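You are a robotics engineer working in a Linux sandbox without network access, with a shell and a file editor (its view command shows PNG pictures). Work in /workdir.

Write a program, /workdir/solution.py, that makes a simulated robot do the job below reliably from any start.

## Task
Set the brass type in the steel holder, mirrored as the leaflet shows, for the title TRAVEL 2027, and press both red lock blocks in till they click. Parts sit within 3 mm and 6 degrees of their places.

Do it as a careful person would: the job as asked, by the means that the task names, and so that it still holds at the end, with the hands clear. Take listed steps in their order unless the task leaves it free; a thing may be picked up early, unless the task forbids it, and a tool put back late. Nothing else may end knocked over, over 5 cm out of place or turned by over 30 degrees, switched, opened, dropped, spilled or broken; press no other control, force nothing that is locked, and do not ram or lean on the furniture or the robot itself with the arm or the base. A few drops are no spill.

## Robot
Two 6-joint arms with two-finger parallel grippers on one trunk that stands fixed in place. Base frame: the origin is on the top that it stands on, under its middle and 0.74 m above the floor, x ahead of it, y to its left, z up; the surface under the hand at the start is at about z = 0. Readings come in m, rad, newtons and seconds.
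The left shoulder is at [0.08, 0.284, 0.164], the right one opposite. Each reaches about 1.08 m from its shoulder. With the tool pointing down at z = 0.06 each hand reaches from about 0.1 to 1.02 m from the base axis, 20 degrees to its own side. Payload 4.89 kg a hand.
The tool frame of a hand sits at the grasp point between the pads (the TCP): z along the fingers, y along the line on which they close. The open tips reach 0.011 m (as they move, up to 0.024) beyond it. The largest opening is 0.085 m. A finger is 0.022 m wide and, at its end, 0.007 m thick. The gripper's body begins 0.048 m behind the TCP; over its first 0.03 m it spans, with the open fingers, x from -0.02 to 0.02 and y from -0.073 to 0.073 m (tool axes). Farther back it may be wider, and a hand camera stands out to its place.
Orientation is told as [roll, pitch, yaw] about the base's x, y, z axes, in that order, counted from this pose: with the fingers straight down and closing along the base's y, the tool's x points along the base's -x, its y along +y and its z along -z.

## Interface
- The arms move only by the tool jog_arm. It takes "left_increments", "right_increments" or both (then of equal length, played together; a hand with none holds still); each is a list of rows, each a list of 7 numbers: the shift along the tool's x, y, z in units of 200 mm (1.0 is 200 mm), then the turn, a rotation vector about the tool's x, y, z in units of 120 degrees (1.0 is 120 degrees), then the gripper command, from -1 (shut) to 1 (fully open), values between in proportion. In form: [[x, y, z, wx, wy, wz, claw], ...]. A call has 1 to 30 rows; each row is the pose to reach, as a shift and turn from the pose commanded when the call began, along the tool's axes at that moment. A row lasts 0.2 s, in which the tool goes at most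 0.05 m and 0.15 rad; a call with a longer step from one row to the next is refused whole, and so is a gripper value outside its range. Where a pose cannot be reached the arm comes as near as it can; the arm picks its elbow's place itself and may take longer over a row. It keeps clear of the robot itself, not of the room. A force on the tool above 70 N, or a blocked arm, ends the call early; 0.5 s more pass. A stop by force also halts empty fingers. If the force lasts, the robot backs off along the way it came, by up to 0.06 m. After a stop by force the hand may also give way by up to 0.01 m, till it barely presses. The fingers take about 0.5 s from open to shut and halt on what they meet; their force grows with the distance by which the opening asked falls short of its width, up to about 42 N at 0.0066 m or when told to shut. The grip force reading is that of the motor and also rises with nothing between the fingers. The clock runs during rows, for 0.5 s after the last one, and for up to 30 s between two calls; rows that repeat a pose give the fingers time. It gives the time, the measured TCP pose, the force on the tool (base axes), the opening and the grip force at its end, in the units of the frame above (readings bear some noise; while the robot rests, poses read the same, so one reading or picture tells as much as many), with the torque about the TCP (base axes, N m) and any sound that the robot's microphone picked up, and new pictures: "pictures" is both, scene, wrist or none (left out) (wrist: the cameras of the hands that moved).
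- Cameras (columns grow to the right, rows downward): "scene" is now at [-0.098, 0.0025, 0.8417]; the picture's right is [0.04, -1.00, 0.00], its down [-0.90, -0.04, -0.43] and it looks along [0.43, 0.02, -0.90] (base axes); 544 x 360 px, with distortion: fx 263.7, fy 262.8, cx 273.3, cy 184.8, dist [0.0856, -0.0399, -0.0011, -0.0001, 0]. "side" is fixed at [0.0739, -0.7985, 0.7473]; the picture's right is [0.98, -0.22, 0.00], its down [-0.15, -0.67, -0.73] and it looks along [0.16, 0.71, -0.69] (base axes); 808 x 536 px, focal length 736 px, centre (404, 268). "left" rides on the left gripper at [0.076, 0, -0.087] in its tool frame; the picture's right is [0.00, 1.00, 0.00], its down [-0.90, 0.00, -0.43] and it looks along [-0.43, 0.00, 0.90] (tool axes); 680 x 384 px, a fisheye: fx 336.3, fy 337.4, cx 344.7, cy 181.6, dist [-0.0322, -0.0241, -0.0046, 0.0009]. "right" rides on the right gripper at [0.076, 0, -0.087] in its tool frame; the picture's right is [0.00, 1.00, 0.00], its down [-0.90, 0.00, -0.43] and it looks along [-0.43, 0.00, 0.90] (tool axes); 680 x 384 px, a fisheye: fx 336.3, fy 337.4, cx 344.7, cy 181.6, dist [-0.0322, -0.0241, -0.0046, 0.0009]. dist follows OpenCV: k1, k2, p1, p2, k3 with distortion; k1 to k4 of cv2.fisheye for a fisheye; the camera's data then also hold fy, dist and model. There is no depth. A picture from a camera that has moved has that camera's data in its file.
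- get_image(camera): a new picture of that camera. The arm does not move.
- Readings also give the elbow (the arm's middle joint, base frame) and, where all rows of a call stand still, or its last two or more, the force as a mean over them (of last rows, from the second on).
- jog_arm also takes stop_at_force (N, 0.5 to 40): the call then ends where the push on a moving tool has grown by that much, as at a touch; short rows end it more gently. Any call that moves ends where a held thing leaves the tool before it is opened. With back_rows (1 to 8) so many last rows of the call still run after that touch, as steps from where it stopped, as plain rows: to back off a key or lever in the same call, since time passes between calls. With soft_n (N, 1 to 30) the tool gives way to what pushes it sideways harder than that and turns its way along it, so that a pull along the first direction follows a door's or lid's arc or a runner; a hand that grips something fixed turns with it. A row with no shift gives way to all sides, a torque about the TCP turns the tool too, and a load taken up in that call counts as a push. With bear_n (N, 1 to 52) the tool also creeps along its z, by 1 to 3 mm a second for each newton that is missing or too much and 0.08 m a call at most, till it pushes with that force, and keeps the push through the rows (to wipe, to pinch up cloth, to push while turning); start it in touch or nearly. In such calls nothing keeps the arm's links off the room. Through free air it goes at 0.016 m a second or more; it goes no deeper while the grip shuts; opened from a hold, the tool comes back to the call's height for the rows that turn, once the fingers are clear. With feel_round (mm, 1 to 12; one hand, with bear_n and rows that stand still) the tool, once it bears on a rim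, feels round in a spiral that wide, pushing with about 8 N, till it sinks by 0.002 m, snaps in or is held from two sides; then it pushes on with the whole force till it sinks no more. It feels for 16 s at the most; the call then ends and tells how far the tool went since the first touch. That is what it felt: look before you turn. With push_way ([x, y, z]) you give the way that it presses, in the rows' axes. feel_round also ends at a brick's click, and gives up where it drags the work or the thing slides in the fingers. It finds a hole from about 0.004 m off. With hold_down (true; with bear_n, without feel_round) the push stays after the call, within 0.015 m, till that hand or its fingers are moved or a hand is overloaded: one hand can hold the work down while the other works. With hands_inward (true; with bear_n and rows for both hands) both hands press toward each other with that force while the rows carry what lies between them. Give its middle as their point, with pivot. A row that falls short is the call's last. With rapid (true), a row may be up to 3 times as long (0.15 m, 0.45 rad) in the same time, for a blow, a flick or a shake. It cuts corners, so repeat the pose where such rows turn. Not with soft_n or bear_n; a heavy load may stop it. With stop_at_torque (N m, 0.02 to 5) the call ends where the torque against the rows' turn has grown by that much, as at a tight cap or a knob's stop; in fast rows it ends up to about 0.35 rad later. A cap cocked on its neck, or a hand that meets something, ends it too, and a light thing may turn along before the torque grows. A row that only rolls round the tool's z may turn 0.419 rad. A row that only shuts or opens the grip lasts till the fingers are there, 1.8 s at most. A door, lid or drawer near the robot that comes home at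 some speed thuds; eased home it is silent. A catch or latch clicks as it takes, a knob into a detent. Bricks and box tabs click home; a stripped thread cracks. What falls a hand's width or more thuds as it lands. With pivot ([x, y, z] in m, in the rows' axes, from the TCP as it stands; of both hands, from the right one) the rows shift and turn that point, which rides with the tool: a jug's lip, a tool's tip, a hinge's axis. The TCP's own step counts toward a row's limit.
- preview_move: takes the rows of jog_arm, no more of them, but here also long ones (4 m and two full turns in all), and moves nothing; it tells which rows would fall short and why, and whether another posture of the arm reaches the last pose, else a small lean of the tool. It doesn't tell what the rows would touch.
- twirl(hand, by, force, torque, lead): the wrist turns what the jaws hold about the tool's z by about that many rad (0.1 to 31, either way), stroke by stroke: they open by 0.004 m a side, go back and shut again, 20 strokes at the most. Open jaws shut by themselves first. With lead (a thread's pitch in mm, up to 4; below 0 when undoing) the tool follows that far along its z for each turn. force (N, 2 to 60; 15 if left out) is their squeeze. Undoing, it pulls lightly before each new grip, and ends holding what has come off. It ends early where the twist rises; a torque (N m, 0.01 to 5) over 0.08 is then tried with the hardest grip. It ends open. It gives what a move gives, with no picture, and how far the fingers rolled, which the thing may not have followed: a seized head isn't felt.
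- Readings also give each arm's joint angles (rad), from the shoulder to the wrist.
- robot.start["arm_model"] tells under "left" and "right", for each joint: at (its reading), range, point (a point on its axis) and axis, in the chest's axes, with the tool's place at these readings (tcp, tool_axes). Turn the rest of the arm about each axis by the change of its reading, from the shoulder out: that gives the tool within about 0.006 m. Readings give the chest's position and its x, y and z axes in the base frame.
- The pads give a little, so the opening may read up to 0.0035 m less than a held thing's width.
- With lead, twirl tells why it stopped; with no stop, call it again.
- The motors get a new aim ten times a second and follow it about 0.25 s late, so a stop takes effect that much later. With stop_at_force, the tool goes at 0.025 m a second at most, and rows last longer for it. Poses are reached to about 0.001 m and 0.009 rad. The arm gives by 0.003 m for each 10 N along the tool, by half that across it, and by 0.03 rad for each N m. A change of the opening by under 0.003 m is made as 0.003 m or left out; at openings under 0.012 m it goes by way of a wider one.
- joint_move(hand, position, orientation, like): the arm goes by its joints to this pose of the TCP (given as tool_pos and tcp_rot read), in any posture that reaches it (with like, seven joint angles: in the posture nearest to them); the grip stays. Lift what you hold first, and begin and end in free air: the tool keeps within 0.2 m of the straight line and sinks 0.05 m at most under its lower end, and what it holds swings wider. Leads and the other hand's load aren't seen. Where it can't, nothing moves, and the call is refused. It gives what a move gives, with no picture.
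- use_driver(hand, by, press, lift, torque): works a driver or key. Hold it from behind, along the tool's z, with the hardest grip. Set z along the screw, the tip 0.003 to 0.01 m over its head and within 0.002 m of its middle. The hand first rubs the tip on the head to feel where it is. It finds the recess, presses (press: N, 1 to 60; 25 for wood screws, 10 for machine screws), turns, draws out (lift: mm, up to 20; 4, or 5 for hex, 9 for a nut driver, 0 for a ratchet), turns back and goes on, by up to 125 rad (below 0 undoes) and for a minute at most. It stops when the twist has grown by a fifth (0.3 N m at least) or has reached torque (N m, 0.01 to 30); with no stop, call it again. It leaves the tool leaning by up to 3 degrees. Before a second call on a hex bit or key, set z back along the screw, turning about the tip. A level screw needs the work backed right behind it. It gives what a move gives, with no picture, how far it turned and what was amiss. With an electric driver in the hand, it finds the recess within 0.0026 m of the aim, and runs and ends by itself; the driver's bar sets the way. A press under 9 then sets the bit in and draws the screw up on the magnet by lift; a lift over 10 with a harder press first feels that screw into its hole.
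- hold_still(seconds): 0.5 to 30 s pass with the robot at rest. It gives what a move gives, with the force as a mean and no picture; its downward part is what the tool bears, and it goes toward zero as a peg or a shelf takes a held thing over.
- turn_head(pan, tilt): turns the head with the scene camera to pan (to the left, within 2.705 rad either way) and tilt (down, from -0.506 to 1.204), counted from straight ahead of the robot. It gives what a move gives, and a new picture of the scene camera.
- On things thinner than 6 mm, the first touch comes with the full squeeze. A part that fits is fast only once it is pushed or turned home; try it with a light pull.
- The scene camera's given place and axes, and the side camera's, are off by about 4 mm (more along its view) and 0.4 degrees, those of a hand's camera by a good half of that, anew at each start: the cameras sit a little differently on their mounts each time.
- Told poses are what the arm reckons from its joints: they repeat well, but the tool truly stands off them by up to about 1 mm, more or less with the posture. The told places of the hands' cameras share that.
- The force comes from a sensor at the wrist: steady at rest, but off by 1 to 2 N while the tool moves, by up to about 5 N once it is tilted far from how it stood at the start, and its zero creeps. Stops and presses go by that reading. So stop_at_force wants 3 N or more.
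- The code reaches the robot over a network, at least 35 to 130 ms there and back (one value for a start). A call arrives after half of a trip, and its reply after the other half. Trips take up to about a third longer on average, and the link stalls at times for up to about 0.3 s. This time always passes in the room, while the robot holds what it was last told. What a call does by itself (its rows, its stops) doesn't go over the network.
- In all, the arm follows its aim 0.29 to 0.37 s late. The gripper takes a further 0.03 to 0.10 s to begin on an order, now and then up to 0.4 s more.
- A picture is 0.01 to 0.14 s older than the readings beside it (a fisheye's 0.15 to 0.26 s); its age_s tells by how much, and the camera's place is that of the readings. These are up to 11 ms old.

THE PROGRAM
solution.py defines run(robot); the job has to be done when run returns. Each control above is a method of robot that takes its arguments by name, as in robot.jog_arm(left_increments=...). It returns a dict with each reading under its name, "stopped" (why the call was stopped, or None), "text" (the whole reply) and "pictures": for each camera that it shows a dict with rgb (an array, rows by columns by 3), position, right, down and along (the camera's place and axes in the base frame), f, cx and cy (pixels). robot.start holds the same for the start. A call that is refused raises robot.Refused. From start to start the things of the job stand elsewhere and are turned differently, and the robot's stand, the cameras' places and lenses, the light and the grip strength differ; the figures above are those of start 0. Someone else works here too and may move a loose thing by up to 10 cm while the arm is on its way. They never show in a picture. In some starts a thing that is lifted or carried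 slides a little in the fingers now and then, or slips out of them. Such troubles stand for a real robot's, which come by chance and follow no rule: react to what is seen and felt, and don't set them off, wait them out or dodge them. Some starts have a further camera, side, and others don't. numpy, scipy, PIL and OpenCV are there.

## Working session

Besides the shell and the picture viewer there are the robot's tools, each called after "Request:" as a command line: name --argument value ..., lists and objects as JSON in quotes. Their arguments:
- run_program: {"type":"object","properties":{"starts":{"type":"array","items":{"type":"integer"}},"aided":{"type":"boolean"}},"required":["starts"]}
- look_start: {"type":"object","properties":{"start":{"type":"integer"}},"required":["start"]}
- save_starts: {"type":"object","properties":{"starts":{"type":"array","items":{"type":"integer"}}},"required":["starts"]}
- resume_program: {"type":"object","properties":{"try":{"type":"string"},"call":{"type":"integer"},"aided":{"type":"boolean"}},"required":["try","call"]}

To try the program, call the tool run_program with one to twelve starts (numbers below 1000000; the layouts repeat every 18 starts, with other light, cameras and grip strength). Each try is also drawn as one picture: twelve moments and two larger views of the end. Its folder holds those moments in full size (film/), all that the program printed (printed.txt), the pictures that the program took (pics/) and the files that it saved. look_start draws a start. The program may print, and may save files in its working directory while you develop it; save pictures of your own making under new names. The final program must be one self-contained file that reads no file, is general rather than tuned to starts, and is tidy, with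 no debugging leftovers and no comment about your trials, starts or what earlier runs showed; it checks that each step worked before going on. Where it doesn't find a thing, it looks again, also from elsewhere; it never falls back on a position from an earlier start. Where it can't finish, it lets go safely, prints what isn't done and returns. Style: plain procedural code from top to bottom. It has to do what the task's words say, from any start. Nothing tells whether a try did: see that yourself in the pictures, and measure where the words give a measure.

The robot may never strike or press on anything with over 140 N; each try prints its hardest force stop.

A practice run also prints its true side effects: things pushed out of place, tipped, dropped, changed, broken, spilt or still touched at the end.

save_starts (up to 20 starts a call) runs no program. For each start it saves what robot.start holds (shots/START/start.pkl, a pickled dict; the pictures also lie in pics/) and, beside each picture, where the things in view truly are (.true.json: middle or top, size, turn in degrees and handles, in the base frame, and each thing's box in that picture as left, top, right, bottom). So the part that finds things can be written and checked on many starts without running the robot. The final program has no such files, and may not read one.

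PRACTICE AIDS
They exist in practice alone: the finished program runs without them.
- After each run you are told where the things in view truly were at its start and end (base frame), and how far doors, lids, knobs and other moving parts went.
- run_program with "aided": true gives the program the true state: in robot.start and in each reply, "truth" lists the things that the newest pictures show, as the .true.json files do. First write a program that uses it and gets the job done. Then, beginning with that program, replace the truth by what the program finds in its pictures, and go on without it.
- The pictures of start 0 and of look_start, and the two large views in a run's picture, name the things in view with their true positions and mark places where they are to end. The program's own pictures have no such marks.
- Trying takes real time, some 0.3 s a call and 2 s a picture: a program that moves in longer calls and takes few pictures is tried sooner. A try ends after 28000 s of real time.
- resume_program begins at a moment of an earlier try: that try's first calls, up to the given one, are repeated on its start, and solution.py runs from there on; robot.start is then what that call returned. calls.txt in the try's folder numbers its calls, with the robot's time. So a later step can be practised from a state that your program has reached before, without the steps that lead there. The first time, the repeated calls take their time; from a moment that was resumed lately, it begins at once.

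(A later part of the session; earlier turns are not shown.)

Request:
run_program --starts '[212,213,214,215,216,217,220]' --aided false

```text
start 212: the program ran to its end; ended at 1318 s after 596 calls; force stops 0; side effects: none; picture: runs/039_start212/film.png
truly, at the start (base frame, m): steel type holder middle [0.2, -0.03, 0.015], turned 170.0 degrees; letter t type middle [0.237, 0.16, 0.02], turned -88.0 degrees; letter r type middle [0.221, -0.328, 0.02], turned -90.0 degrees; letter a type middle [0.157, 0.318, 0.012], turned 42.0 degrees; letter v type middle [0.221, -0.224, 0.02], turned -90.0 degrees; letter e type middle [0.232, 0.264, 0.02], turned -88.0 degrees; letter l type middle [0.121, -0.262, 0.012], turned -13.0 degrees; diamond type middle [0.221, -0.276, 0.02], turned -90.0 degrees; figure two type middle [0.175, 0.157, 0.02], turned -88.0 degrees; figure nought type middle [0.121, 0.223, 0.012], turned 92.0 degrees; figure two type middle [0.221, -0.172, 0.02], turned -90.0 degrees; figure seven type middle [0.159, -0.224, 0.02], turned -90.0 degrees; diamond type middle [0.239, 0.108, 0.02], turned -88.0 degrees; red lock block middle [0.25, 0.312, 0.013], turned 160.0 degrees; red lock block middle [0.159, -0.328, 0.021], turned -90.0 degrees; type leaflet middle [0.423, -0.034, 0.133], turned -85.0 degrees
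truly, at the end (base frame, m): steel type holder middle [0.2, -0.03, 0.015], turned 170.0 degrees; letter t type middle [0.144, -0.016, 0.03], turned 170.0 degrees; letter r type middle [0.162, -0.02, 0.03], turned 170.0 degrees; letter a type middle [0.18, -0.023, 0.03], turned 170.0 degrees; letter v type middle [0.198, -0.026, 0.03], turned 170.0 degrees; letter e type middle [0.215, -0.029, 0.03], turned 170.0 degrees; letter l type middle [0.233, -0.033, 0.03], turned 170.0 degrees; diamond type middle [0.241, 0.011, 0.03], turned -10.0 degrees; figure two type middle [0.205, 0.017, 0.03], turned 170.0 degrees; figure nought type middle [0.188, 0.02, 0.03], turned -10.0 degrees; figure two type middle [0.17, 0.024, 0.03], turned 170.0 degrees; figure seven type middle [0.223, 0.014, 0.03], turned 170.0 degrees; diamond type middle [0.152, 0.027, 0.03], turned 170.0 degrees; red lock block middle [0.262, 0.007, 0.031], turned 170.0 degrees; red lock block middle [0.254, -0.036, 0.031], turned 170.0 degrees
Hitch with the A: the fingers did not close on the A as they should.
Hitch with the 0: a part slipped out of the fingers.

start 213: the program ran to its end; ended at 1058 s after 460 calls; force stops 0; side effects: none; picture: runs/039_start213/film.png
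truly, at the start (base frame, m): steel type holder middle [0.208, 0.026, 0.015], turned 21.0 degrees; letter t type middle [0.221, 0.214, 0.02], turned -90.0 degrees; letter r type middle [0.22, -0.319, 0.012], turned -117.0 degrees; letter a type middle [0.159, 0.266, 0.02], turned -90.0 degrees; letter v type middle [0.221, -0.174, 0.02], turned -90.0 degrees; letter e type middle [0.212, 0.364, 0.012], turned 152.0 degrees; letter l type middle [0.143, -0.321, 0.012], turned 137.0 degrees; diamond type middle [0.121, -0.151, 0.012], turned -173.0 degrees; figure two type middle [0.159, 0.214, 0.02], turned -90.0 degrees; figure nought type middle [0.258, 0.257, 0.012], turned 3.0 degrees; figure two type middle [0.221, -0.122, 0.02], turned -90.0 degrees; figure seven type middle [0.117, -0.194, 0.012], turned 93.0 degrees; diamond type middle [0.221, 0.162, 0.02], turned -90.0 degrees; red lock block middle [0.159, 0.318, 0.021], turned -90.0 degrees; red lock block middle [0.159, -0.278, 0.021], turned -90.0 degrees; type leaflet middle [0.43, 0.022, 0.133], turned -89.0 degrees
truly, at the end (base frame, m): steel type holder middle [0.208, 0.026, 0.015], turned 21.0 degrees; letter t type middle [0.263, 0.044, 0.03], turned 21.0 degrees; letter r type middle [0.246, 0.037, 0.03], turned 21.0 degrees; letter a type middle [0.159, 0.266, 0.02], turned -90.0 degrees; letter v type middle [0.229, 0.031, 0.03], turned -159.0 degrees; letter e type middle [0.212, 0.364, 0.012], turned 152.0 degrees; letter l type middle [0.143, -0.321, 0.012], turned 137.0 degrees; diamond type middle [0.121, -0.151, 0.012], turned -173.0 degrees; figure two type middle [0.159, 0.214, 0.02], turned -90.0 degrees; figure nought type middle [0.258, 0.257, 0.012], turned 3.0 degrees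; figure two type middle [0.221, -0.122, 0.02], turned -90.0 degrees; figure seven type middle [0.117, -0.194, 0.012], turned 93.0 degrees; diamond type middle [0.221, 0.162, 0.02], turned -90.0 degrees; red lock block middle [0.159, 0.318, 0.021], turned -90.0 degrees; red lock block middle [0.159, -0.278, 0.021], turned -90.0 degrees
Hitch with the R: the R is not where it was seen.
Not done: the V is not set.
Not done: the E is not set.
Not done: the L is not set.
Not done: the lock is not set.
Not done: the diamond is not set.
Not done: the 2 is not set.
Not done: the 0 is not set.
Not done: the 2 is not set.
Not done: the 7 is not set.
Not done: the diamond is not set.
Not done: the lock is not set.

start 214: the program ran to its end; ended at 1028 s after 481 calls; force stops 0; side effects: none; picture: runs/039_start214/film.png
truly, at the start (base frame, m): steel type holder middle [0.212, 0.011, 0.015], turned -89.0 degrees; letter t type middle [0.221, 0.214, 0.02], turned -90.0 degrees; letter r type middle [0.221, -0.278, 0.02], turned -90.0 degrees; letter a type middle [0.159, 0.266, 0.02], turned -90.0 degrees; letter v type middle [0.221, -0.174, 0.02], turned -90.0 degrees; letter e type middle [0.221, 0.318, 0.02], turned -90.0 degrees; letter l type middle [0.145, -0.315, 0.012], turned 77.0 degrees; diamond type middle [0.266, -0.117, 0.012], turned -85.0 degrees; figure two type middle [0.159, 0.214, 0.02], turned -90.0 degrees; figure nought type middle [0.221, 0.266, 0.02], turned -90.0 degrees; figure two type middle [0.23, -0.331, 0.012], turned -123.0 degrees; figure seven type middle [0.159, -0.174, 0.02], turned -90.0 degrees; diamond type middle [0.221, 0.162, 0.02], turned -90.0 degrees; red lock block middle [0.225, 0.367,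 0.013], turned -141.0 degrees; red lock block middle [0.159, -0.278, 0.021], turned -90.0 degrees; type leaflet middle [0.44, 0.005, 0.133], turned -79.0 degrees
truly, at the end (base frame, m): steel type holder middle [0.212, 0.011, 0.015], turned -89.0 degrees; letter t type middle [0.21, -0.046, 0.03], turned -89.0 degrees; letter r type middle [0.21, -0.028, 0.03], turned -89.0 degrees; letter a type middle [0.21, -0.01, 0.03], turned -89.0 degrees; letter v type middle [0.209, 0.008, 0.03], turned -89.0 degrees; letter e type middle [0.209, 0.026, 0.03], turned -89.0 degrees; letter l type middle [0.209, 0.044, 0.03], turned -89.0 degrees; diamond type middle [0.165, 0.044, 0.03], turned -89.0 degrees; figure two type middle [0.165, 0.008, 0.03], turned -89.0 degrees; figure nought type middle [0.166, -0.01, 0.03], turned -89.0 degrees; figure two type middle [0.166, -0.028, 0.03], turned -89.0 degrees; figure seven type middle [0.166, 0.026, 0.03], turned -89.0 degrees; diamond type middle [0.166, -0.046, 0.03], turned -89.0 degrees; red lock block middle [0.165, 0.065, 0.031], turned -89.0 degrees; red lock block middle [0.209, 0.066, 0.031], turned -89.0 degrees
Hitch with the T: the T has shifted in the fingers.
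Hitch with the L: a part slipped out of the fingers.

start 215: the program ran to its end; ended at 881 s after 469 calls; force stops 0; side effects: none; picture: runs/039_start215/film.png
truly, at the start (base frame, m): steel type holder middle [0.218, -0.041, 0.015], turned -86.0 degrees; letter t type middle [0.221, 0.164, 0.02], turned -90.0 degrees; letter r type middle [0.159, -0.38, 0.012], turned -123.0 degrees; letter a type middle [0.159, 0.216, 0.02], turned -90.0 degrees; letter v type middle [0.112, -0.186, 0.012], turned -77.0 degrees; letter e type middle [0.221, 0.268, 0.02], turned -90.0 degrees; letter l type middle [0.159, -0.276, 0.02], turned -90.0 degrees; diamond type middle [0.221, -0.276, 0.02], turned -90.0 degrees; figure two type middle [0.159, 0.164, 0.02], turned -90.0 degrees; figure nought type middle [0.221, 0.216, 0.02], turned -90.0 degrees; figure two type middle [0.221, -0.172, 0.02], turned -90.0 degrees; figure seven type middle [0.159, -0.224, 0.02], turned -90.0 degrees; diamond type middle [0.15, 0.318, 0.012], turned -159.0 degrees; red lock block middle [0.239, 0.309, 0.013], turned 170.0 degrees; red lock block middle [0.238, -0.377, 0.013], turned 28.0 degrees; type leaflet middle [0.431, -0.009, 0.133], turned -89.0 degrees
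truly, at the end (base frame, m): steel type holder middle [0.218, -0.041, 0.015], turned -86.0 degrees; letter t type middle [0.219, -0.098, 0.03], turned -86.0 degrees; letter r type middle [0.218, -0.08, 0.03], turned -86.0 degrees; letter a type middle [0.216, -0.062, 0.03], turned -86.0 degrees; letter v type middle [0.215, -0.044, 0.03], turned -86.0 degrees; letter e type middle [0.214, -0.026, 0.03], turned -86.0 degrees; letter l type middle [0.213, -0.008, 0.03], turned -86.0 degrees; diamond type middle [0.175, -0.1, 0.03], turned -86.0 degrees; figure two type middle [0.172, -0.047, 0.03], turned -86.0 degrees; figure nought type middle [0.173, -0.065, 0.03], turned -86.0 degrees; figure two type middle [0.174, -0.082, 0.03], turned -86.0 degrees; figure seven type middle [0.17, -0.029, 0.03], turned -86.0 degrees; diamond type middle [0.169, -0.011, 0.03], turned -86.0 degrees; red lock block middle [0.168, 0.011, 0.031], turned -86.0 degrees; red lock block middle [0.212, 0.014, 0.031], turned 93.0 degrees

start 216: the program ran to its end; ended at 914 s after 438 calls; force stops 0; side effects: none; picture: runs/039_start216/film.png
truly, at the start (base frame, m): steel type holder middle [0.195, -0.033, 0.015], turned 91.0 degrees; letter t type middle [0.221, 0.164, 0.02], turned -90.0 degrees; letter r type middle [0.228, -0.327, 0.02], turned -90.0 degrees; letter a type middle [0.159, 0.216, 0.02], turned -90.0 degrees; letter v type middle [0.228, -0.223, 0.02], turned -90.0 degrees; letter e type middle [0.254, 0.317, 0.012], turned -179.0 degrees; letter l type middle [0.166, -0.275, 0.02], turned -90.0 degrees; diamond type middle [0.228, -0.275, 0.02], turned -90.0 degrees; figure two type middle [0.217, 0.31, 0.012], turned 75.0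 degrees; figure nought type middle [0.221, 0.216, 0.02], turned -90.0 degrees; figure two type middle [0.228, -0.171, 0.02], turned -90.0 degrees; figure seven type middle [0.222, -0.368, 0.012], turned 160.0 degrees; diamond type middle [0.221, 0.112, 0.02], turned -90.0 degrees; red lock block middle [0.159, 0.268, 0.021], turned -90.0 degrees; red lock block middle [0.166, -0.327, 0.021], turned -90.0 degrees; type leaflet middle [0.435, -0.018, 0.133], turned -102.0 degrees
truly, at the end (base frame, m): steel type holder middle [0.195, -0.033, 0.015], turned 91.0 degrees; letter t type middle [0.197, 0.024, 0.03], turned 91.0 degrees; letter r type middle [0.198, 0.006, 0.03], turned 91.0 degrees; letter a type middle [0.198, -0.012, 0.03], turned 91.0 degrees; letter v type middle [0.198, -0.03, 0.03], turned 91.0 degrees; letter e type middle [0.199, -0.048, 0.03], turned 91.0 degrees; letter l type middle [0.199, -0.066, 0.03], turned 91.0 degrees; diamond type middle [0.243, -0.065, 0.03], turned -89.0 degrees; figure two type middle [0.242, -0.029, 0.03], turned 91.0 degrees; figure nought type middle [0.242, -0.011, 0.03], turned -89.0 degrees; figure two type middle [0.241, 0.007, 0.03], turned 91.0 degrees; figure seven type middle [0.242, -0.047, 0.03], turned 91.0 degrees; diamond type middle [0.241, 0.025, 0.03], turned -89.0 degrees; red lock block middle [0.243, -0.087, 0.031], turned -89.0 degrees; red lock block middle [0.199, -0.087, 0.031], turned 91.0 degrees
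Hitch with the diamond: a part slipped out of the fingers.

start 217: the program ran to its end; ended at 881 s after 438 calls; force stops 0; side effects: none; picture: runs/039_start217/film.png
truly, at the start (base frame, m): steel type holder middle [0.2, -0.09, 0.015], turned -79.0 degrees; letter t type middle [0.115, 0.131, 0.009], turned -179.0 degrees; letter r type middle [0.221, -0.378, 0.02], turned -90.0 degrees; letter a type middle [0.172, 0.165, 0.02], turned -91.0 degrees; letter v type middle [0.259, -0.322, 0.012], turned 169.0 degrees; letter e type middle [0.235, 0.216, 0.02], turned -91.0 degrees; letter l type middle [0.159, -0.326, 0.02], turned -90.0 degrees; diamond type middle [0.221, -0.326, 0.02], turned -90.0 degrees; figure two type middle [0.171, 0.113, 0.02], turned -91.0 degrees; figure nought type middle [0.162, 0.269, 0.012], turned -82.0 degrees; figure two type middle [0.221, -0.222, 0.02], turned -90.0 degrees; figure seven type middle [0.159, -0.274, 0.02], turned -90.0 degrees; diamond type middle [0.232, 0.06, 0.02], turned -91.0 degrees; red lock block middle [0.173, 0.217, 0.021], turned -91.0 degrees; red lock block middle [0.228, -0.43, 0.013], turned -17.0 degrees; type leaflet middle [0.439, -0.068, 0.133], turned -89.0 degrees
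truly, at the end (base frame, m): steel type holder middle [0.2, -0.09, 0.015], turned -79.0 degrees; letter t type middle [0.208, -0.146, 0.03], turned -79.0 degrees; letter r type middle [0.204, -0.128, 0.03], turned -79.0 degrees; letter a type middle [0.201, -0.111, 0.03], turned -79.0 degrees; letter v type middle [0.197, -0.093, 0.03], turned -79.0 degrees; letter e type middle [0.194, -0.075, 0.03], turned -79.0 degrees; letter l type middle [0.191, -0.058, 0.03], turned -79.0 degrees; diamond type middle [0.147, -0.066, 0.03], turned -79.0 degrees; figure two type middle [0.161, -0.137, 0.03], turned -79.0 degrees; figure nought type middle [0.158, -0.119, 0.03], turned -79.0 degrees; figure two type middle [0.154, -0.101, 0.03], turned -79.0 degrees; figure seven type middle [0.151, -0.084, 0.03], turned -79.0 degrees; diamond type middle [0.164, -0.154, 0.03], turned -79.0 degrees; red lock block middle [0.143, -0.045, 0.031], turned -79.0 degrees; red lock block middle [0.186, -0.037, 0.031], turned 100.0 degrees

start 220: the simulator could not run this start; take another
```

View /workdir/runs/039_start213/film.png

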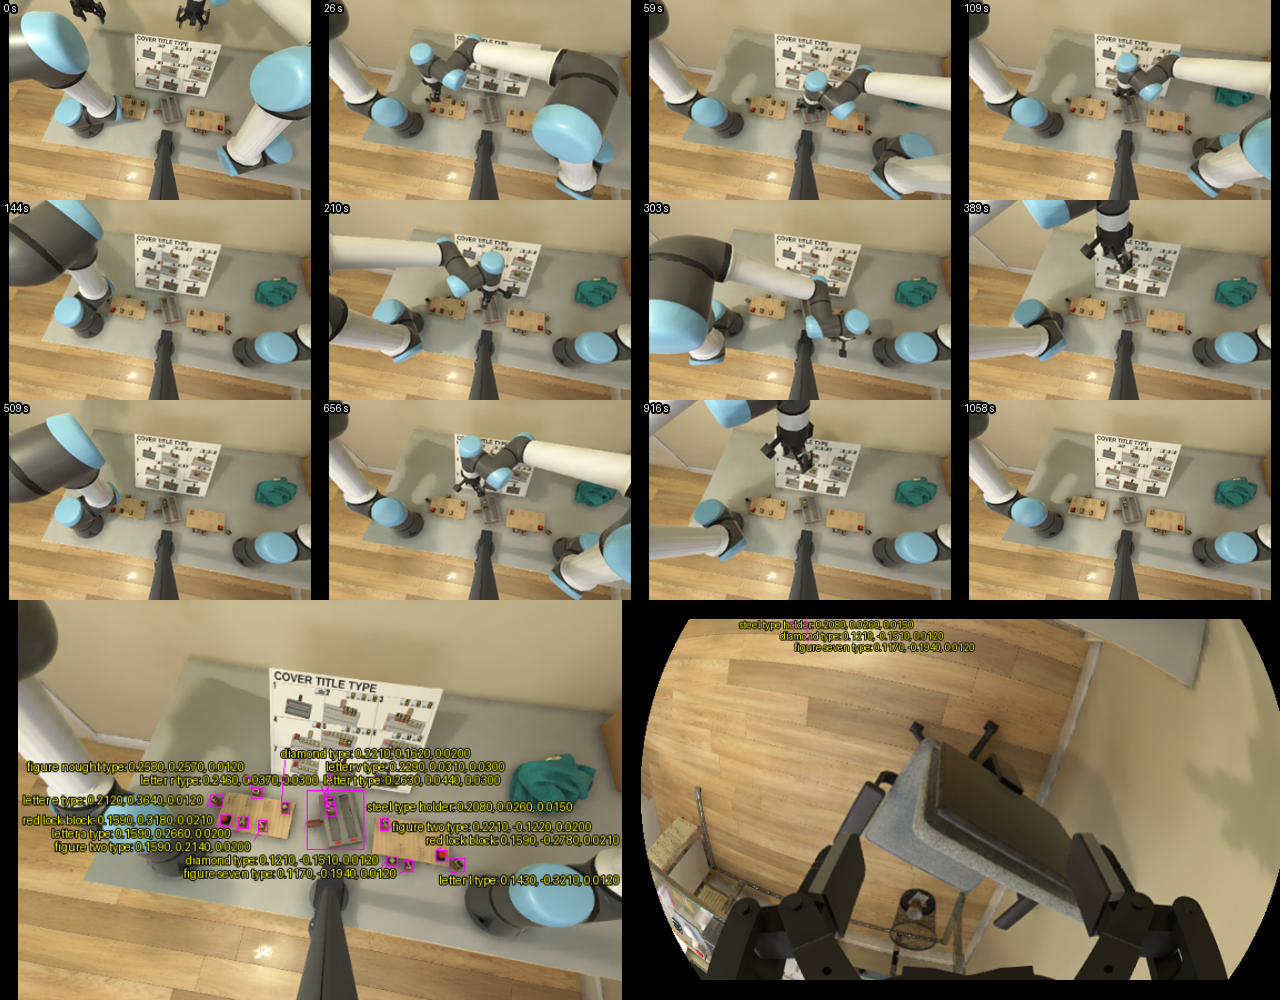

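```bash
cd /workdir && ls src dev; wc -l src/*; cat dev/build.sh; ls runs/039_start213/pics | wc -l; head -c 2500 runs/039_start213/calls.txt
```

```text
dev:
base.txt
base0.py
base1.py
base2.py
blockset.pkl
build.sh
cam.py
crops.pkl
drops.py
ed.py
evalset.py
inject.py
jg.py
load.py
mech1.py
mkset.py
mounts.pkl
new.txt
probe1.py
probe2.py
probe3.py
q0.npy
reach1.py
sheet.py
show.py
src_v1
src_v2
src_v3
src_v4
src_v5
src_v6
src_v7
src_v8
t1.py
t10.py
t11.py
t12.py
t13.py
t14.py
t15.py
t16.py
t2.py
t20.py
t21.py
t22.py
t23.py
t24.py
t25.py
t26.py
t27.py
t28.py
t29.py
t3.py
t30.py
t31.py
t32.py
t33.py
t34.py
t35.py
t36.py
t37.py
t38.py
t39.py
t4.py
t40.py
t41.py
t42.py
t43.py
t44.py
t45.py
t5.py
t6.py
t7.py
t8.py
t9.py
tail.py
vis1.py
x1.py
x2.py
x3.py
x4.py

src:
a_head.py
b_vision.py
c_motion.py
d_task.py
  149 src/a_head.py
  489 src/b_vision.py
  256 src/c_motion.py
  639 src/d_task.py
 1533 total
#!/bin/bash
cd /workdir; cat src/[a-z]_*.py > solution.py
[ -n "$1" ] && cat dev/tail.py >> solution.py
[ "$1" = inject ] && cat dev/inject.py >> solution.py
python3 -c "import solution"; rm -rf __pycache__; wc -l solution.py
288
1 4.3 s jog_arm
2 8.2 s jog_arm
3 12.4 s jog_arm
4 14.7 s jog_arm
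5 14.8 s preview_move
6 17.4 s jog_arm
7 17.5 s preview_move
8 19.0 s jog_arm
9 19.1 s preview_move
10 20.7 s jog_arm
11 20.8 s preview_move
12 22.3 s jog_arm
13 22.4 s preview_move
14 24.0 s jog_arm
15 24.1 s preview_move
16 25.8 s jog_arm
17 26.0 s preview_move
18 27.4 s jog_arm
19 27.5 s preview_move
20 27.6 s preview_move
21 27.7 s preview_move
22 31.4 s jog_arm
23 31.4 s preview_move
24 32.9 s jog_arm
25 33.0 s preview_move
26 34.6 s jog_arm
27 34.7 s preview_move
28 36.4 s jog_arm
29 36.5 s preview_move
30 37.9 s jog_arm
31 38.0 s preview_move
32 39.7 s jog_arm
33 39.7 s preview_move
34 41.4 s jog_arm
35 41.5 s preview_move
36 41.6 s preview_move
37 41.6 s preview_move
38 45.9 s jog_arm
39 46.0 s preview_move
40 47.7 s jog_arm
41 47.8 s preview_move
42 49.2 s jog_arm
43 49.3 s preview_move
44 51.1 s jog_arm
45 51.1 s preview_move
46 52.6 s jog_arm
47 52.7 s preview_move
48 54.4 s jog_arm
49 54.5 s preview_move
50 54.5 s preview_move
51 54.6 s preview_move
52 54.7 s preview_move
53 59.0 s jog_arm
54 59.1 s preview_move
55 62.8 s jog_arm
56 62.9 s preview_move
57 66.7 s jog_arm
58 66.8 s preview_move
59 70.7 s jog_arm
60 96.2 s preview_move
61 96.2 s preview_move
62 99.1 s jog_arm
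63 100.4 s jog_arm
64 102.3 s jog_arm
65 103.4 s jog_arm
66 104.8 s jog_arm
67 109.3 s jog_arm
68 110.8 s jog_arm
69 112.7 s jog_arm
70 119.6 s jog_arm
71 120.5 s jog_arm
72 122.4 s jog_arm
73 123.5 s jog_arm
74 124.8 s jog_arm
75 126.1 s jog_arm
76 130.4 s jog_arm
77 135.5 s jog_arm
78 140.0 s jog_arm
79 144.5 s jog_arm
80 148.7 s jog_arm
81 151.6 s jog_arm
82 151.7 s preview_move
83 154.3 s jog_arm
84 154.4 s preview_move
85 156.1 s jog_arm
86 156.2 s preview_move
87 157.8 s jog_arm
88 157.9 s preview_move
89 159.6 s jog_arm
90 159.7 s preview_move
91 161.3 s jog_arm
92 161.5 s preview_move
93 163.0 s jog_arm
94 163.1 s preview_move
95 164.7 s jog_arm
96 164.8 s preview_move
97 164.9 s preview_move
98 165.1 s preview_move
99 169.2 s jog_arm
100 169.2 s preview_move
101 173.1 s jog_arm
102 173.2 s preview_move
103 177.1 s jog_arm
104 177.1 s preview_move
105 180.8 s jog_arm
106 210.1 s preview_move
107 210.1 s preview_move
108 214.4 s jog_arm
109 217.7 s jog_arm
110 219.0 s jog_arm
111 219.0 s preview_move
112 223.7 s jog_arm
113 223.8 s preview_move
114 228.0 s jog_arm
115 228.1 s preview_move
116 232.4 s jog_arm
117 232.5 s preview_move
118 236.3 s jog_arm
119 242.9 s preview_move
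120 243.0 s preview_move
12
```

```bash
cd /workdir && sed -n 1,520p solution.py
```

```text
"""Set TRAVEL 2027 mirrored in the steel holder and press both red lock blocks home."""
from types import SimpleNamespace

import cv2
import numpy as np
from scipy.cluster.vq import kmeans
from scipy.optimize import minimize
from scipy.spatial.transform import Rotation

MM = 0.001
DEG = np.pi / 180
UP = np.array([0.0, 0.0, 1.0])
SIDE = {"left": 1, "right": -1}

# The rows as the leaflet sets them, each from the plain end of its channel to the red mark.
# The holder's x runs along the channels away from the red marks, its y toward the handle.
ROWS = [(22 * MM, ["T", "R", "A", "V", "E", "L", "lock"]),
        (-22 * MM, ["diamond", "2", "0", "2", "7", "diamond", "lock"])]
RIM_Z, FLOOR_Z, CHANNEL_END = 28 * MM, 18 * MM, 66 * MM
RESTING_HEIGHTS = (0.0, 8 * MM, 12 * MM, FLOOR_Z, RIM_Z)    # table, pocket, tray, channel, rim
LEAFLET_X = 0.3    # the leaflet leans back from about here

# A part's x runs along the row, its y toward the head of the glyph, its z out of the face.
TYPE_SIZE = np.array([18, 25, 23]) * MM
LOCK_SIZE = np.array([22, 25, 26]) * MM
KNOB_WIDTH = 16 * MM

# Outlines of the mirrored glyphs as x, y pairs in tenths of a millimetre; a second list is a hole.
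GLYPHS = {
    "T": [[-75, 105, 75, 105, 75, 69, 19, 69, 19, -105, -19, -105, -19, 69, -75, 69]],
    "R": [[72, 105, -20, 105, -40, 98, -57, 84, -68, 57, -67, 22, -55, -3, -35, -20, -75, -105,
           -36, -105, -1, -26, 37, -26, 37, -105, 72, -105],
          [37, 70, -10, 70, -30, 60, -35, 35, -30, 18, -17, 9, 37, 9]],
    "A": [[-19, 105, 19, 105, 75, -105, 42, -105, 28, -52, -28, -52, -42, -105, -75, -105],
          [0, 64, 22, -18, -22, -18]],
    "V": [[-74, 105, -40, 105, 0, -60, 40, 105, 74, 105, 18, -105, -18, -105]],
    "E": [[-59, 105, 65, 105, 65, -105, -65, -105, -65, -70, 30, -70, 30, -16, -53, -16, -53, 19,
           30, 19, 30, 70, -59, 70]],
    "L": [[28, 105, 65, 105, 65, -105, -65, -105, -65, -68, 28, -68]],
    "2": [[-23, 104, -46, 95, -64, 78, -71, 62, -71, 28, -50, -2, 2, -46, 22, -69, -75, -69,
           -75, -105, 75, -105, 75, -74, 62, -54, 36, -26, -12, 14, -28, 36, -25, 59, -15, 69,
           13, 68, 30, 44, 70, 46, 62, 74, 44, 93, 16, 105]],
    "0": [[0, 105, -38, 96, -59, 75, -71, 43, -75, 0, -71, -43, -59, -75, -38, -96, 0, -105,
           38, -96, 59, -75, 71, -43, 75, 0, 71, 43, 59, 75, 38, 96],
          [0, 72, 20, 63, 29, 38, 29, -38, 20, -63, 0, -72, -20, -63, -29, -38, -29, 38, -20, 63]],
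    "7": [[-75, 105, 75, 105, 75, 68, -30, 68, 2, 20, 30, -36, 40, -74, 41, -105, -2, -105,
           -6, -64, -16, -30, -32, 4, -75, 70]],
    "diamond": [[0, 76, 75, 0, 0, -76, -75, 0]],
}
SAME_BOTH_WAYS = ("0", "diamond", "lock")

# The robot, its last readings and what the program has learnt so far; filled in by begin().
state = SimpleNamespace()


class Hitch(Exception):
    """A step did not go as planned."""


TROUBLES = (Hitch, ValueError)    # a fit that has nothing to work on ends in a ValueError


# ---------------------------------------------------------------- geometry

def wrap(angle):
    return (angle + np.pi) % (2 * np.pi) - np.pi


def about_z(angle):
    c, s = np.cos(angle), np.sin(angle)
    return np.array([[c, -s, 0], [s, c, 0], [0, 0, 1.0]])


def about(vector):
    return Rotation.from_rotvec(vector).as_matrix()


def heading(vector):
    return np.arctan2(vector[1], vector[0])


def apart(a, b):
    """Distance of two points seen from above."""
    return np.hypot(a[0] - b[0], a[1] - b[1])


def grid(width, height, step):
    """Points of a level rectangle around the origin, laid out like a picture."""
    x, y = (np.arange(round(s / step)) - (round(s / step) - 1) / 2 for s in (width, height))
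    x, y = np.meshgrid(x * step, -y * step)
    return np.stack([x, y, 0 * x], -1)


def settle(residuals, start, steps, rounds=8):
    """Least squares by Gauss-Newton, with difference steps large enough for sampled pictures."""
    x, steps = np.array(start, float), np.array(steps)
    for _ in range(rounds):
        slopes = np.array([residuals(x + d) - residuals(x - d) for d in np.diag(steps)]).T / 2
        change = np.linalg.lstsq(slopes, -residuals(x), rcond=None)[0]
        x += steps * change / max(1, abs(change).max() / 8)
        if abs(change).max() < 0.05:
            break
    return x


def new_part(kind, centre, axes, score=0.0):
    """A type, a lock block, or (kind "brass") a type whose glyph has not been read."""
    return SimpleNamespace(kind=kind, centre=np.array(centre, float), axes=axes, score=score,
                           sure=True, offered=False)


def size_of(part):
    return LOCK_SIZE if part.kind == "lock" else TYPE_SIZE


def half_height(part):
    return abs(part.axes[2]) @ size_of(part) / 2


def corners_of(part, margin=0.0):
    return part.centre + (np.indices((2, 2, 2)).reshape(3, -1).T - 0.5) * (size_of(part) + margin) @ part.axes.T


def foot_of(part):
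    return part.centre[2] - half_height(part)


def is_upright(part):
    return part.axes[2, 2] > 0.995


def nudged(part, change):
    """The part shifted by change[:3], turned about the vertical by change[3] and tipped by the rest."""
    turn = about_z(change[3]) if len(change) == 4 else about(np.roll(change[3:], -1))
    return new_part(part.kind, part.centre + change[:3], turn @ part.axes, part.score)


def slant(part):
    """The angle by which the part is tipped off its lowest face."""
    return np.arccos(min(1, abs(part.axes[2]).max()))


def levelled(part):
    """The part tipped back onto its lowest face."""
    top = part.axes[:, abs(part.axes[2]).argmax()]
    tip = np.cross(top * np.sign(top[2]), UP) / np.sinc(slant(part) / np.pi)
    return nudged(part, np.r_[0, 0, 0, 0, tip[:2]])


# ---------------------------------------------------------------- hand cameras

def make_view(picture, hand, opening):
    """A hand camera's picture, with the colour channels that the fits work on."""
    rgb = picture["rgb"].astype(np.float32)
    r, g, b = cv2.split(cv2.GaussianBlur(rgb, (0, 0), 0.6) + 6)
    light, yellow = np.log(r + g + b), np.log(g / b)
    glare = np.clip((g - 220) / 25, 0, 1.3)
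    brass = (yellow - np.percentile(yellow[20:220, 120:560], 30)) * (1 + glare)
    channels = {"light": light, "dark": -light, "glyph": np.sqrt(r + g),
                "red": np.clip((r - g) / (r + g), 0.2, 0.6) * 3, "paint": (r - g) / 100,
                "brass": np.clip(brass, 0.1, 0.8)}
    return SimpleNamespace(picture=picture, hand=hand, opening=opening, channels=channels, eye=None)


def camera(view, mount=None):
    """Place and axes of the camera, corrected for how it really sits on its mount."""
    mount = state.mount[view.hand] if mount is None else mount
    if view.eye is None or view.eye[0] is not mount:
        axes = np.array([view.picture[name] for name in ("right", "down", "along")]).T
        view.eye = (mount, view.picture["position"] + axes @ mount[:3], axes @ about(mount[3:]))
    return view.eye[1:]


def fisheye_stretch(angle, k):
    t = angle * angle
    return 1 + t * (k[0] + t * (k[1] + t * (k[2] + t * k[3])))


def project(view, points):
    eye, axes = camera(view)
    lens = view.picture
    seen = (points - eye) @ axes
    radius = np.hypot(seen[..., 0], seen[..., 1]) + 1e-12
    angle = np.minimum(np.arctan2(radius, seen[..., 2]), 1.3)
    scale = angle * fisheye_stretch(angle, lens["dist"]) / radius
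    return seen[..., :2] * scale[..., None] * [lens["f"], lens["fy"]] + [lens["cx"], lens["cy"]]


def on_plane(view, pixels, z, mount=None):
    """Where the rays through these pixels meet the level plane at height z."""
    eye, axes = camera(view, mount)
    lens = view.picture
    bent = (pixels - np.array([lens["cx"], lens["cy"]])) / [lens["f"], lens["fy"]]
    angle = radius = np.linalg.norm(bent, axis=-1, keepdims=True) + 1e-12
    for _ in range(6):
        angle = radius / fisheye_stretch(angle, lens["dist"])
    rays = np.concatenate([bent / radius * np.sin(angle), np.cos(angle)], -1) @ axes.T
    return eye + rays * ((z - eye[2]) / rays[..., 2])[..., None]


def along_ray(view, point, z):
    """The point at height z that the camera sees in the same direction as this one."""
    eye = camera(view)[0]
    return eye + (point - eye) * (z - eye[2]) / (point[2] - eye[2])


def sample(view, channel, pixels):
    rows = np.float32(pixels).reshape(-1, pixels.shape[-2], 2)
    values = cv2.remap(view.channels[channel], rows, None, cv2.INTER_LINEAR,
                       borderMode=cv2.BORDER_REPLICATE)
    return values.reshape(pixels.shape[:-1])


def in_sight(view, pixels):
    """Whether pixels lie in the lens's circle and are not hidden by the fingers."""
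    across, down = pixels[..., 0] - view.picture["cx"], pixels[..., 1]
    between_fingers = (abs(across) < view.opening * 1150) & (down < 330)
    return (np.hypot(across, down - 182) < 320) & (down > 2) & ((down < 222) | between_fingers)


def blobs(view, channel, level, least):
    """Pixel lists of the patches in which a channel exceeds the level."""
    mask = np.uint8(view.channels[channel] > level)
    count, labels, stats, middles = cv2.connectedComponentsWithStats(
        cv2.morphologyEx(mask, cv2.MORPH_OPEN, np.ones((3, 3))))
    return [np.argwhere(labels == i)[:, ::-1].astype(float) for i in range(1, count)
            if stats[i, cv2.CC_STAT_AREA] >= least and in_sight(view, middles[i])]


def extents(points):
    """Width and length of the rectangle that has the same spread as these level points."""
    return np.sqrt(abs(np.linalg.eigvalsh(np.cov(points[:, :2].T))) * 12)


def views_of(views, point, off_vertical=50 * DEG):
    """The views that show a point from fairly above, the nearest first."""
    def shows(view):
        eye = camera(view)[0]
        around = point + grid(24 * MM, 24 * MM, 12 * MM)
        return (apart(eye, point) < np.tan(off_vertical) * (eye[2] - point[2])
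                and in_sight(view, project(view, around)).all())
    return sorted(filter(shows, views), key=lambda v: np.linalg.norm(camera(v)[0] - point))


# ---------------------------------------------------------------- the holder

OUTER_EDGE, CHANNEL_EDGE, MARK_EDGE = range(3)


def holder_edges():
    """Points on the edges of the holder's top, their outward normals and the sort of edge."""
    boxes = [(0, 0, 78, 47, 14, 8, OUTER_EDGE)]
    for y in (-22, 22):
        boxes += [(0, y, 66, 13, 12, 4, CHANNEL_EDGE), (-72.5, y, 3.5, 9, 4, 6, MARK_EDGE)]
    edges = []
    for x, y, half_x, half_y, along, across, sort in boxes:
        for sign in (-1, 1):
            edges += [(x + t, y + sign * half_y, 0, sign, sort)
                      for t in np.linspace(-1, 1, along) * max(half_x - 8, 1.4)]
            edges += [(x + sign * half_x, y + t, sign, 0, sort)
                      for t in np.linspace(-0.6, 0.6, across) * half_y]
    edges = np.array(edges, float)
    sorts = edges[:, 4]
    heights = RIM_Z + (sorts == MARK_EDGE) * 0.3 * MM
    return np.c_[edges[:, :2] * MM, heights], np.c_[edges[:, 2:4], 0 * sorts], sorts


EDGE_POINTS, EDGE_NORMALS, EDGE_SORTS = holder_edges()


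def on_holder(holder, points):
    """Base coordinates of points given in the frame of a holder at (x, y, yaw)."""
    return np.array(points) @ about_z(holder[2]).T + [holder[0], holder[1], 0]


def in_holder(holder, point):
    return (point - np.array([holder[0], holder[1], 0])) @ about_z(holder[2])


def hidden_by(view, pixels, parts):
    """Which of the pixels the given parts cover."""
    mask = np.zeros(view.picture["rgb"].shape[:2], np.uint8)
    for part in parts:
        outline = cv2.convexHull(np.int32(project(view, corners_of(part, 3 * MM))))
        cv2.fillConvexPoly(mask, outline, 1)
    column, row = np.int32(np.clip(pixels, 0, np.array(mask.shape[::-1]) - 1)).T
    return mask[row, column] > 0


def edge_matches(view, holder, reach, covers):
    """Search across each model edge: which should show, which were found, and at what pixel."""
    points, normals = on_holder(holder, EDGE_POINTS), EDGE_NORMALS @ about_z(holder[2]).T
    offsets = np.arange(-reach, reach, 0.1 * MM)
    pixels = project(view, points[:, None] + normals[:, None] * offsets[:, None])
    sorts = EDGE_SORTS[:, None]
    profile = np.where(sorts == MARK_EDGE, -sample(view, "paint", pixels), sample(view, "light", pixels))
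    slope = np.gradient(cv2.GaussianBlur(profile, (13, 1), 2), 0.1, axis=1)
    slope = np.where(sorts == OUTER_EDGE, abs(slope), slope)
    best = slope.argmax(1)
    wall_shows = ((camera(view)[0] - points) * normals).sum(1) < -12 * MM
    expected = (in_sight(view, pixels).all(1) & ((EDGE_SORTS != CHANNEL_EDGE) | wall_shows)
                & ~hidden_by(view, pixels[:, len(offsets) // 2], covers))
    found = expected & (slope.max(1) > 0.06) & (best > 1) & (best < len(offsets) - 2)
    return expected, found, pixels[np.arange(len(points)), best]


def fit_holder(views, holder, reaches, covers=(), calibrate=False):
    """Refine the holder's (x, y, yaw), and the camera's mount if asked; also give the count and
    the share of its edge points that fit."""
    hand, start = views[0].hand, np.array(holder)
    mount_play = np.array([3, 3, 4, 4, 4, 0.5]) * MM
    for reach in np.array(reaches) * MM:
        matches = [edge_matches(view, holder, reach, covers) for view in views]

        def misses(x):
            points, normals = on_holder(x, EDGE_POINTS), EDGE_NORMALS @ about_z(x[2]).T
            mount = x[3:] if calibrate else None
            return np.concatenate([
                ((on_plane(view, pixels[found], points[found, 2], mount) - points[found])
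                 * normals[found]).sum(1) for view, (_, found, pixels) in zip(views, matches)]) / MM

        x = np.r_[holder, state.mount[hand]] if calibrate else np.array(holder)
        for _ in range(4):
            weights = 1 / np.hypot(1, misses(x) / max(0.3, reach / MM / 4))
            x = settle(lambda y: np.r_[misses(y) * weights, (y[:3] - start) * [500, 500, 30],
                                       y[3:] / mount_play[:len(y) - 3]], x, [MM] * len(x), 1)
        holder = x[:3]
        if calibrate:
            state.mount[hand] = x[3:]
    count = (abs(misses(x)) < 0.5).sum()
    return SimpleNamespace(holder=holder, count=count,
                           share=count / max(sum(match[0].sum() for match in matches), 40))


def find_holder(views, covers=()):
    """The holder's (x, y, yaw) from its pair of red marks and its edges, or None."""
    guesses = []
    for view in views:
        marks = []
        for pixels in blobs(view, "red", 1.05, 25):
            points = on_plane(view, pixels, RIM_Z)
            short, long = extents(points)
            if 4 * MM < short < 10.5 * MM and 14 * MM < long < 22 * MM:
                marks.append(points.mean(0))
        for a, b in [(a, b) for a in marks for b in marks if abs(apart(a, b) - 44 * MM) < 4 * MM]:
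            yaw = heading(a - b) - 90 * DEG
            middle = (a + b) / 2 + 72.5 * MM * about_z(yaw)[:, 0]
            guesses.append(fit_holder([view], [middle[0], middle[1], yaw], [4, 2, 1.2], covers))
    guesses = [guess for guess in guesses if guess.share > 0.45]
    return max(guesses, key=lambda guess: guess.count).holder if guesses else None


# ---------------------------------------------------------------- reading glyphs

def glyph_picture(kind, width, height, step):
    """The glyph, bright on dark, in a picture of that size and pixel pitch."""
    fine = np.zeros((round(height / MM * 10), round(width / MM * 10)), np.float32)
    middle = np.array(fine.shape[::-1]) // 2
    cv2.fillPoly(fine, [np.int32(np.reshape(line, (-1, 2)) * [1, -1] + middle) for line in GLYPHS[kind]], 1)
    return cv2.resize(cv2.GaussianBlur(fine, (0, 0), 4), grid(width, height, step).shape[1::-1],
                      interpolation=cv2.INTER_AREA)


def standardised(values):
    values = values - values.mean()
    return values / (np.linalg.norm(values) + 1e-6)


FACE_POINTS = grid(16.2 * MM, 22.8 * MM, 0.6 * MM).reshape(-1, 3) + UP * TYPE_SIZE[2] / 2
FINE_GLYPHS = {kind: glyph_picture(kind, 16.2 * MM, 22.8 * MM, 0.6 * MM).ravel() for kind in GLYPHS}
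COARSE_GLYPHS = {kind: glyph_picture(kind, 16 * MM, 23 * MM, MM) for kind in GLYPHS}


def glyph_comparison(view, part):
    """A function that gives how a type placed near this one differs from what the view shows.

    The glyph stands proud of the black face, so points that see past the face are left out."""
    sight = (part.centre + part.axes[:, 2] * TYPE_SIZE[2] / 2 - camera(view)[0]) @ part.axes
    on_face = FACE_POINTS[:, :2] + sight[:2] / max(-sight[2], 0.04) * 1.6 * MM
    keep = (abs(on_face) < TYPE_SIZE[:2] / 2 - 0.9 * MM).all(1)
    points, wanted = FACE_POINTS[keep], standardised(FINE_GLYPHS[part.kind][keep])
    return lambda placed: wanted - standardised(
        sample(view, "glyph", project(view, placed.centre + points @ placed.axes.T)))


def fit_glyph(views, part, stiffness=5, tipping=False):
    """Refine a type's place, and its tilt if asked; its score is the correlation in the two best views."""
    comparisons = [glyph_comparison(view, part) for view in views]

    def residuals(change):
        moved = nudged(part, change)
        return np.concatenate([differs(moved) for differs in comparisons] + [change[2:3] * stiffness])
    steps = [0.25 * MM, 0.25 * MM, 0.5 * MM, DEG] + [2 * DEG] * 2 * tipping
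    part = nudged(part, settle(residuals, np.zeros(len(steps)), steps))
    part.score = np.mean(sorted(1 - np.sum(differs(part) ** 2) / 2 for differs in comparisons)[-2:])
    return part


def fit_tilted(views, start):
    """A tilted type, from a start that is first tipped to face the first view; its kind is left open."""
    def sight(view, part):
        way = camera(view)[0] - part.centre
        return way / np.linalg.norm(way)
    tip, lift = about(np.cross(UP, sight(views[0], start))), UP * TYPE_SIZE[2] / 2
    part = new_part(start.kind, start.centre + lift - tip @ lift, tip @ start.axes)
    for _ in range(2):
        facing = [view for view in views if sight(view, part) @ part.axes[:, 2] > 0.45]
        part = fit_glyph(facing, part, tipping=True) if len(facing) > 1 else new_part(part.kind, part.centre, part.axes)
    return new_part("brass", part.centre, part.axes, part.score)


def glyph_guesses(view, middle, width):
    """Rough matches of all glyphs in a square around the middle, the best first."""
    guesses = []
    square = grid(width, width, MM)
    for yaw in np.arange(0, 180, 10) * DEG:
        points = middle + square @ about_z(yaw).T
        flat = sample(view, "glyph", project(view, points))
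        lively = cv2.blur(flat * flat, (16, 23)) > 1.015 * cv2.blur(flat, (16, 23)) ** 2
        for kind, template in COARSE_GLYPHS.items():
            for turn in (0,) if kind in SAME_BOTH_WAYS else (0, 2):
                match = cv2.matchTemplate(flat, np.rot90(template, turn).copy(), cv2.TM_CCOEFF_NORMED)
                peaks = (match > 0.62) & (match == cv2.dilate(match, np.ones((9, 9)))) & lively[11:-11, 8:-7]
                for row, column in np.argwhere(peaks):
                    face = points[row + 11, column + 7:column + 9].mean(0)
                    guesses.append(new_part(kind, face - UP * TYPE_SIZE[2] / 2,
                                            about_z(yaw + turn * 90 * DEG), match[row, column]))
    return sorted(guesses, key=lambda guess: -guess.score)


def read_types(views, known, focus=None):
    """The types that show their glyph, besides the known ones, in all of the views or around the part in focus."""
    found = []
    lift = UP * TYPE_SIZE[2] / 2
    for view in views:
        middle = focus.centre + UP * half_height(focus) if focus else np.r_[camera(view)[0][:2], 27 * MM]
        tried = []
        for guess in glyph_guesses(view, middle, 0.1 if focus else 0.3):
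            face = guess.centre + lift
            claims = [part for part in found if part.score > 0.9] + [part for part in known if part.kind == guess.kind]
            if (not views_of([view], face, 43 * DEG) or sum(apart(face, point) < 9 * MM for point in tried) >= 4
                    or any(apart(face, along_ray(view, part.centre + lift, face[2])) < 9 * MM for part in claims)):
                continue
            tried.append(face)
            guess = fit_glyph([view], guess)
            if guess.score < 0.78:
                continue
            near = [view] + [other for other in views_of(views, face) if other is not view]
            starts = [new_part(guess.kind, along_ray(view, guess.centre + lift, z * MM) - lift, guess.axes)
                      for z in range(23, 64, 10)]
            fits = [fit_glyph(near[:3], start) for start in starts]
            if max(fit.score for fit in fits) < 0.92 and guess.score > 0.82:
                tilted = [fit_tilted(near[:4], start) for start in starts]
                fits += [fit for fit in tilted if fit.score > 0.9 and fit.axes[2, 2] < np.cos(15 * DEG)]
            found += [fit for fit in fits if -8 * MM < foot_of(fit) < 48 * MM and (
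                fit.score > 0.92 and is_upright(fit) or fit.score > 0.8 and outline_score(near[:3], fit, 3) > 0.2)]
    return best_of(found)


def overlap(part, other):
    return np.linalg.norm((part.centre - other.centre) * [1, 1, 0.8]) < 14 * MM


def first_of(parts):
    """Of parts that claim the same place, keep the first."""
    kept = []
    for part in parts:
        if not any(overlap(part, other) for other in kept):
            kept.append(part)
    return kept


def best_of(parts):
    return first_of(sorted(parts, key=lambda part: -part.score))


# ---------------------------------------------------------------- outlines of blocks

def prism(corners, bottom, top, channel, top_coloured=True):
    """Points on a prism's edges, with the two faces that meet there, for outline_score."""
    corners = np.array(corners, float)
    ahead = np.roll(corners, -1, 0) - corners
    walls = np.c_[ahead[:, 1], -ahead[:, 0], 0 * ahead[:, 0]]
    cap = UP if top_coloured else 0 * UP
    samples = []
    for i, corner in enumerate(corners):
        low, high, span = np.r_[corner, bottom], np.r_[corner, top], np.r_[ahead[i], 0]
        for start, edge, left, right in [(low, span, walls[i], -UP), (high, span, cap, walls[i]),
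                                         (low, high - low, walls[i - 1], walls[i])]:
            count = max(1, round(np.linalg.norm(edge) / 3))
            samples += [((start + edge * (k + 0.5) / count) * MM, edge / count * MM, left, right)
                        for k in range(count)]
    return channel, np.array(samples)


def rectangle(half_x, half_y):
    return [(half_x, -half_y), (half_x, half_y), (-half_x, half_y), (-half_x, -half_y)]


KNOB_CIRCLE = [8 * about_z(angle)[:2, 0] for angle in np.arange(0, 360, 22.5) * DEG]
SHAPES = {"brass": [prism(rectangle(9, 12.5), -11.5, 10, "brass", top_coloured=False)],
          "lock": [prism(KNOB_CIRCLE, -1, 13, "red"), prism(rectangle(11, 12.5), -13, -1, "dark")]}
# The blocks look the same after half a turn about their z, so half of the turns will do.
QUARTER_TURNS = [turn for turn in Rotation.create_group("O").as_matrix() if turn[:, 0] @ [1, 2, 4] > 0]
LEVEL_TURNS = [about_z(yaw * DEG) @ turn for yaw in range(0, 90, 15) for turn in QUARTER_TURNS]
ANY_TURNS = list(Rotation.random(400, 0).as_matrix())


def outline_score(views, part, blur):
    """How well the part's coloured outlines show in the views: 1 if all of them do."""
    offsets = np.array([0.4, 1.0])[:, None, None] * blur
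    scores = []
    for channel, samples in SHAPES["lock" if part.kind == "lock" else "brass"]:
        offset, edge, left, right = (samples @ part.axes.T).transpose(1, 0, 2)
        points = part.centre + offset
        support, length = 0.0, 1e-9
        for view in views:
            sight = camera(view)[0] - points
            side = 1.0 * ((sight * left).sum(1) > 0) - ((sight * right).sum(1) > 0)
            rim = side != 0
```

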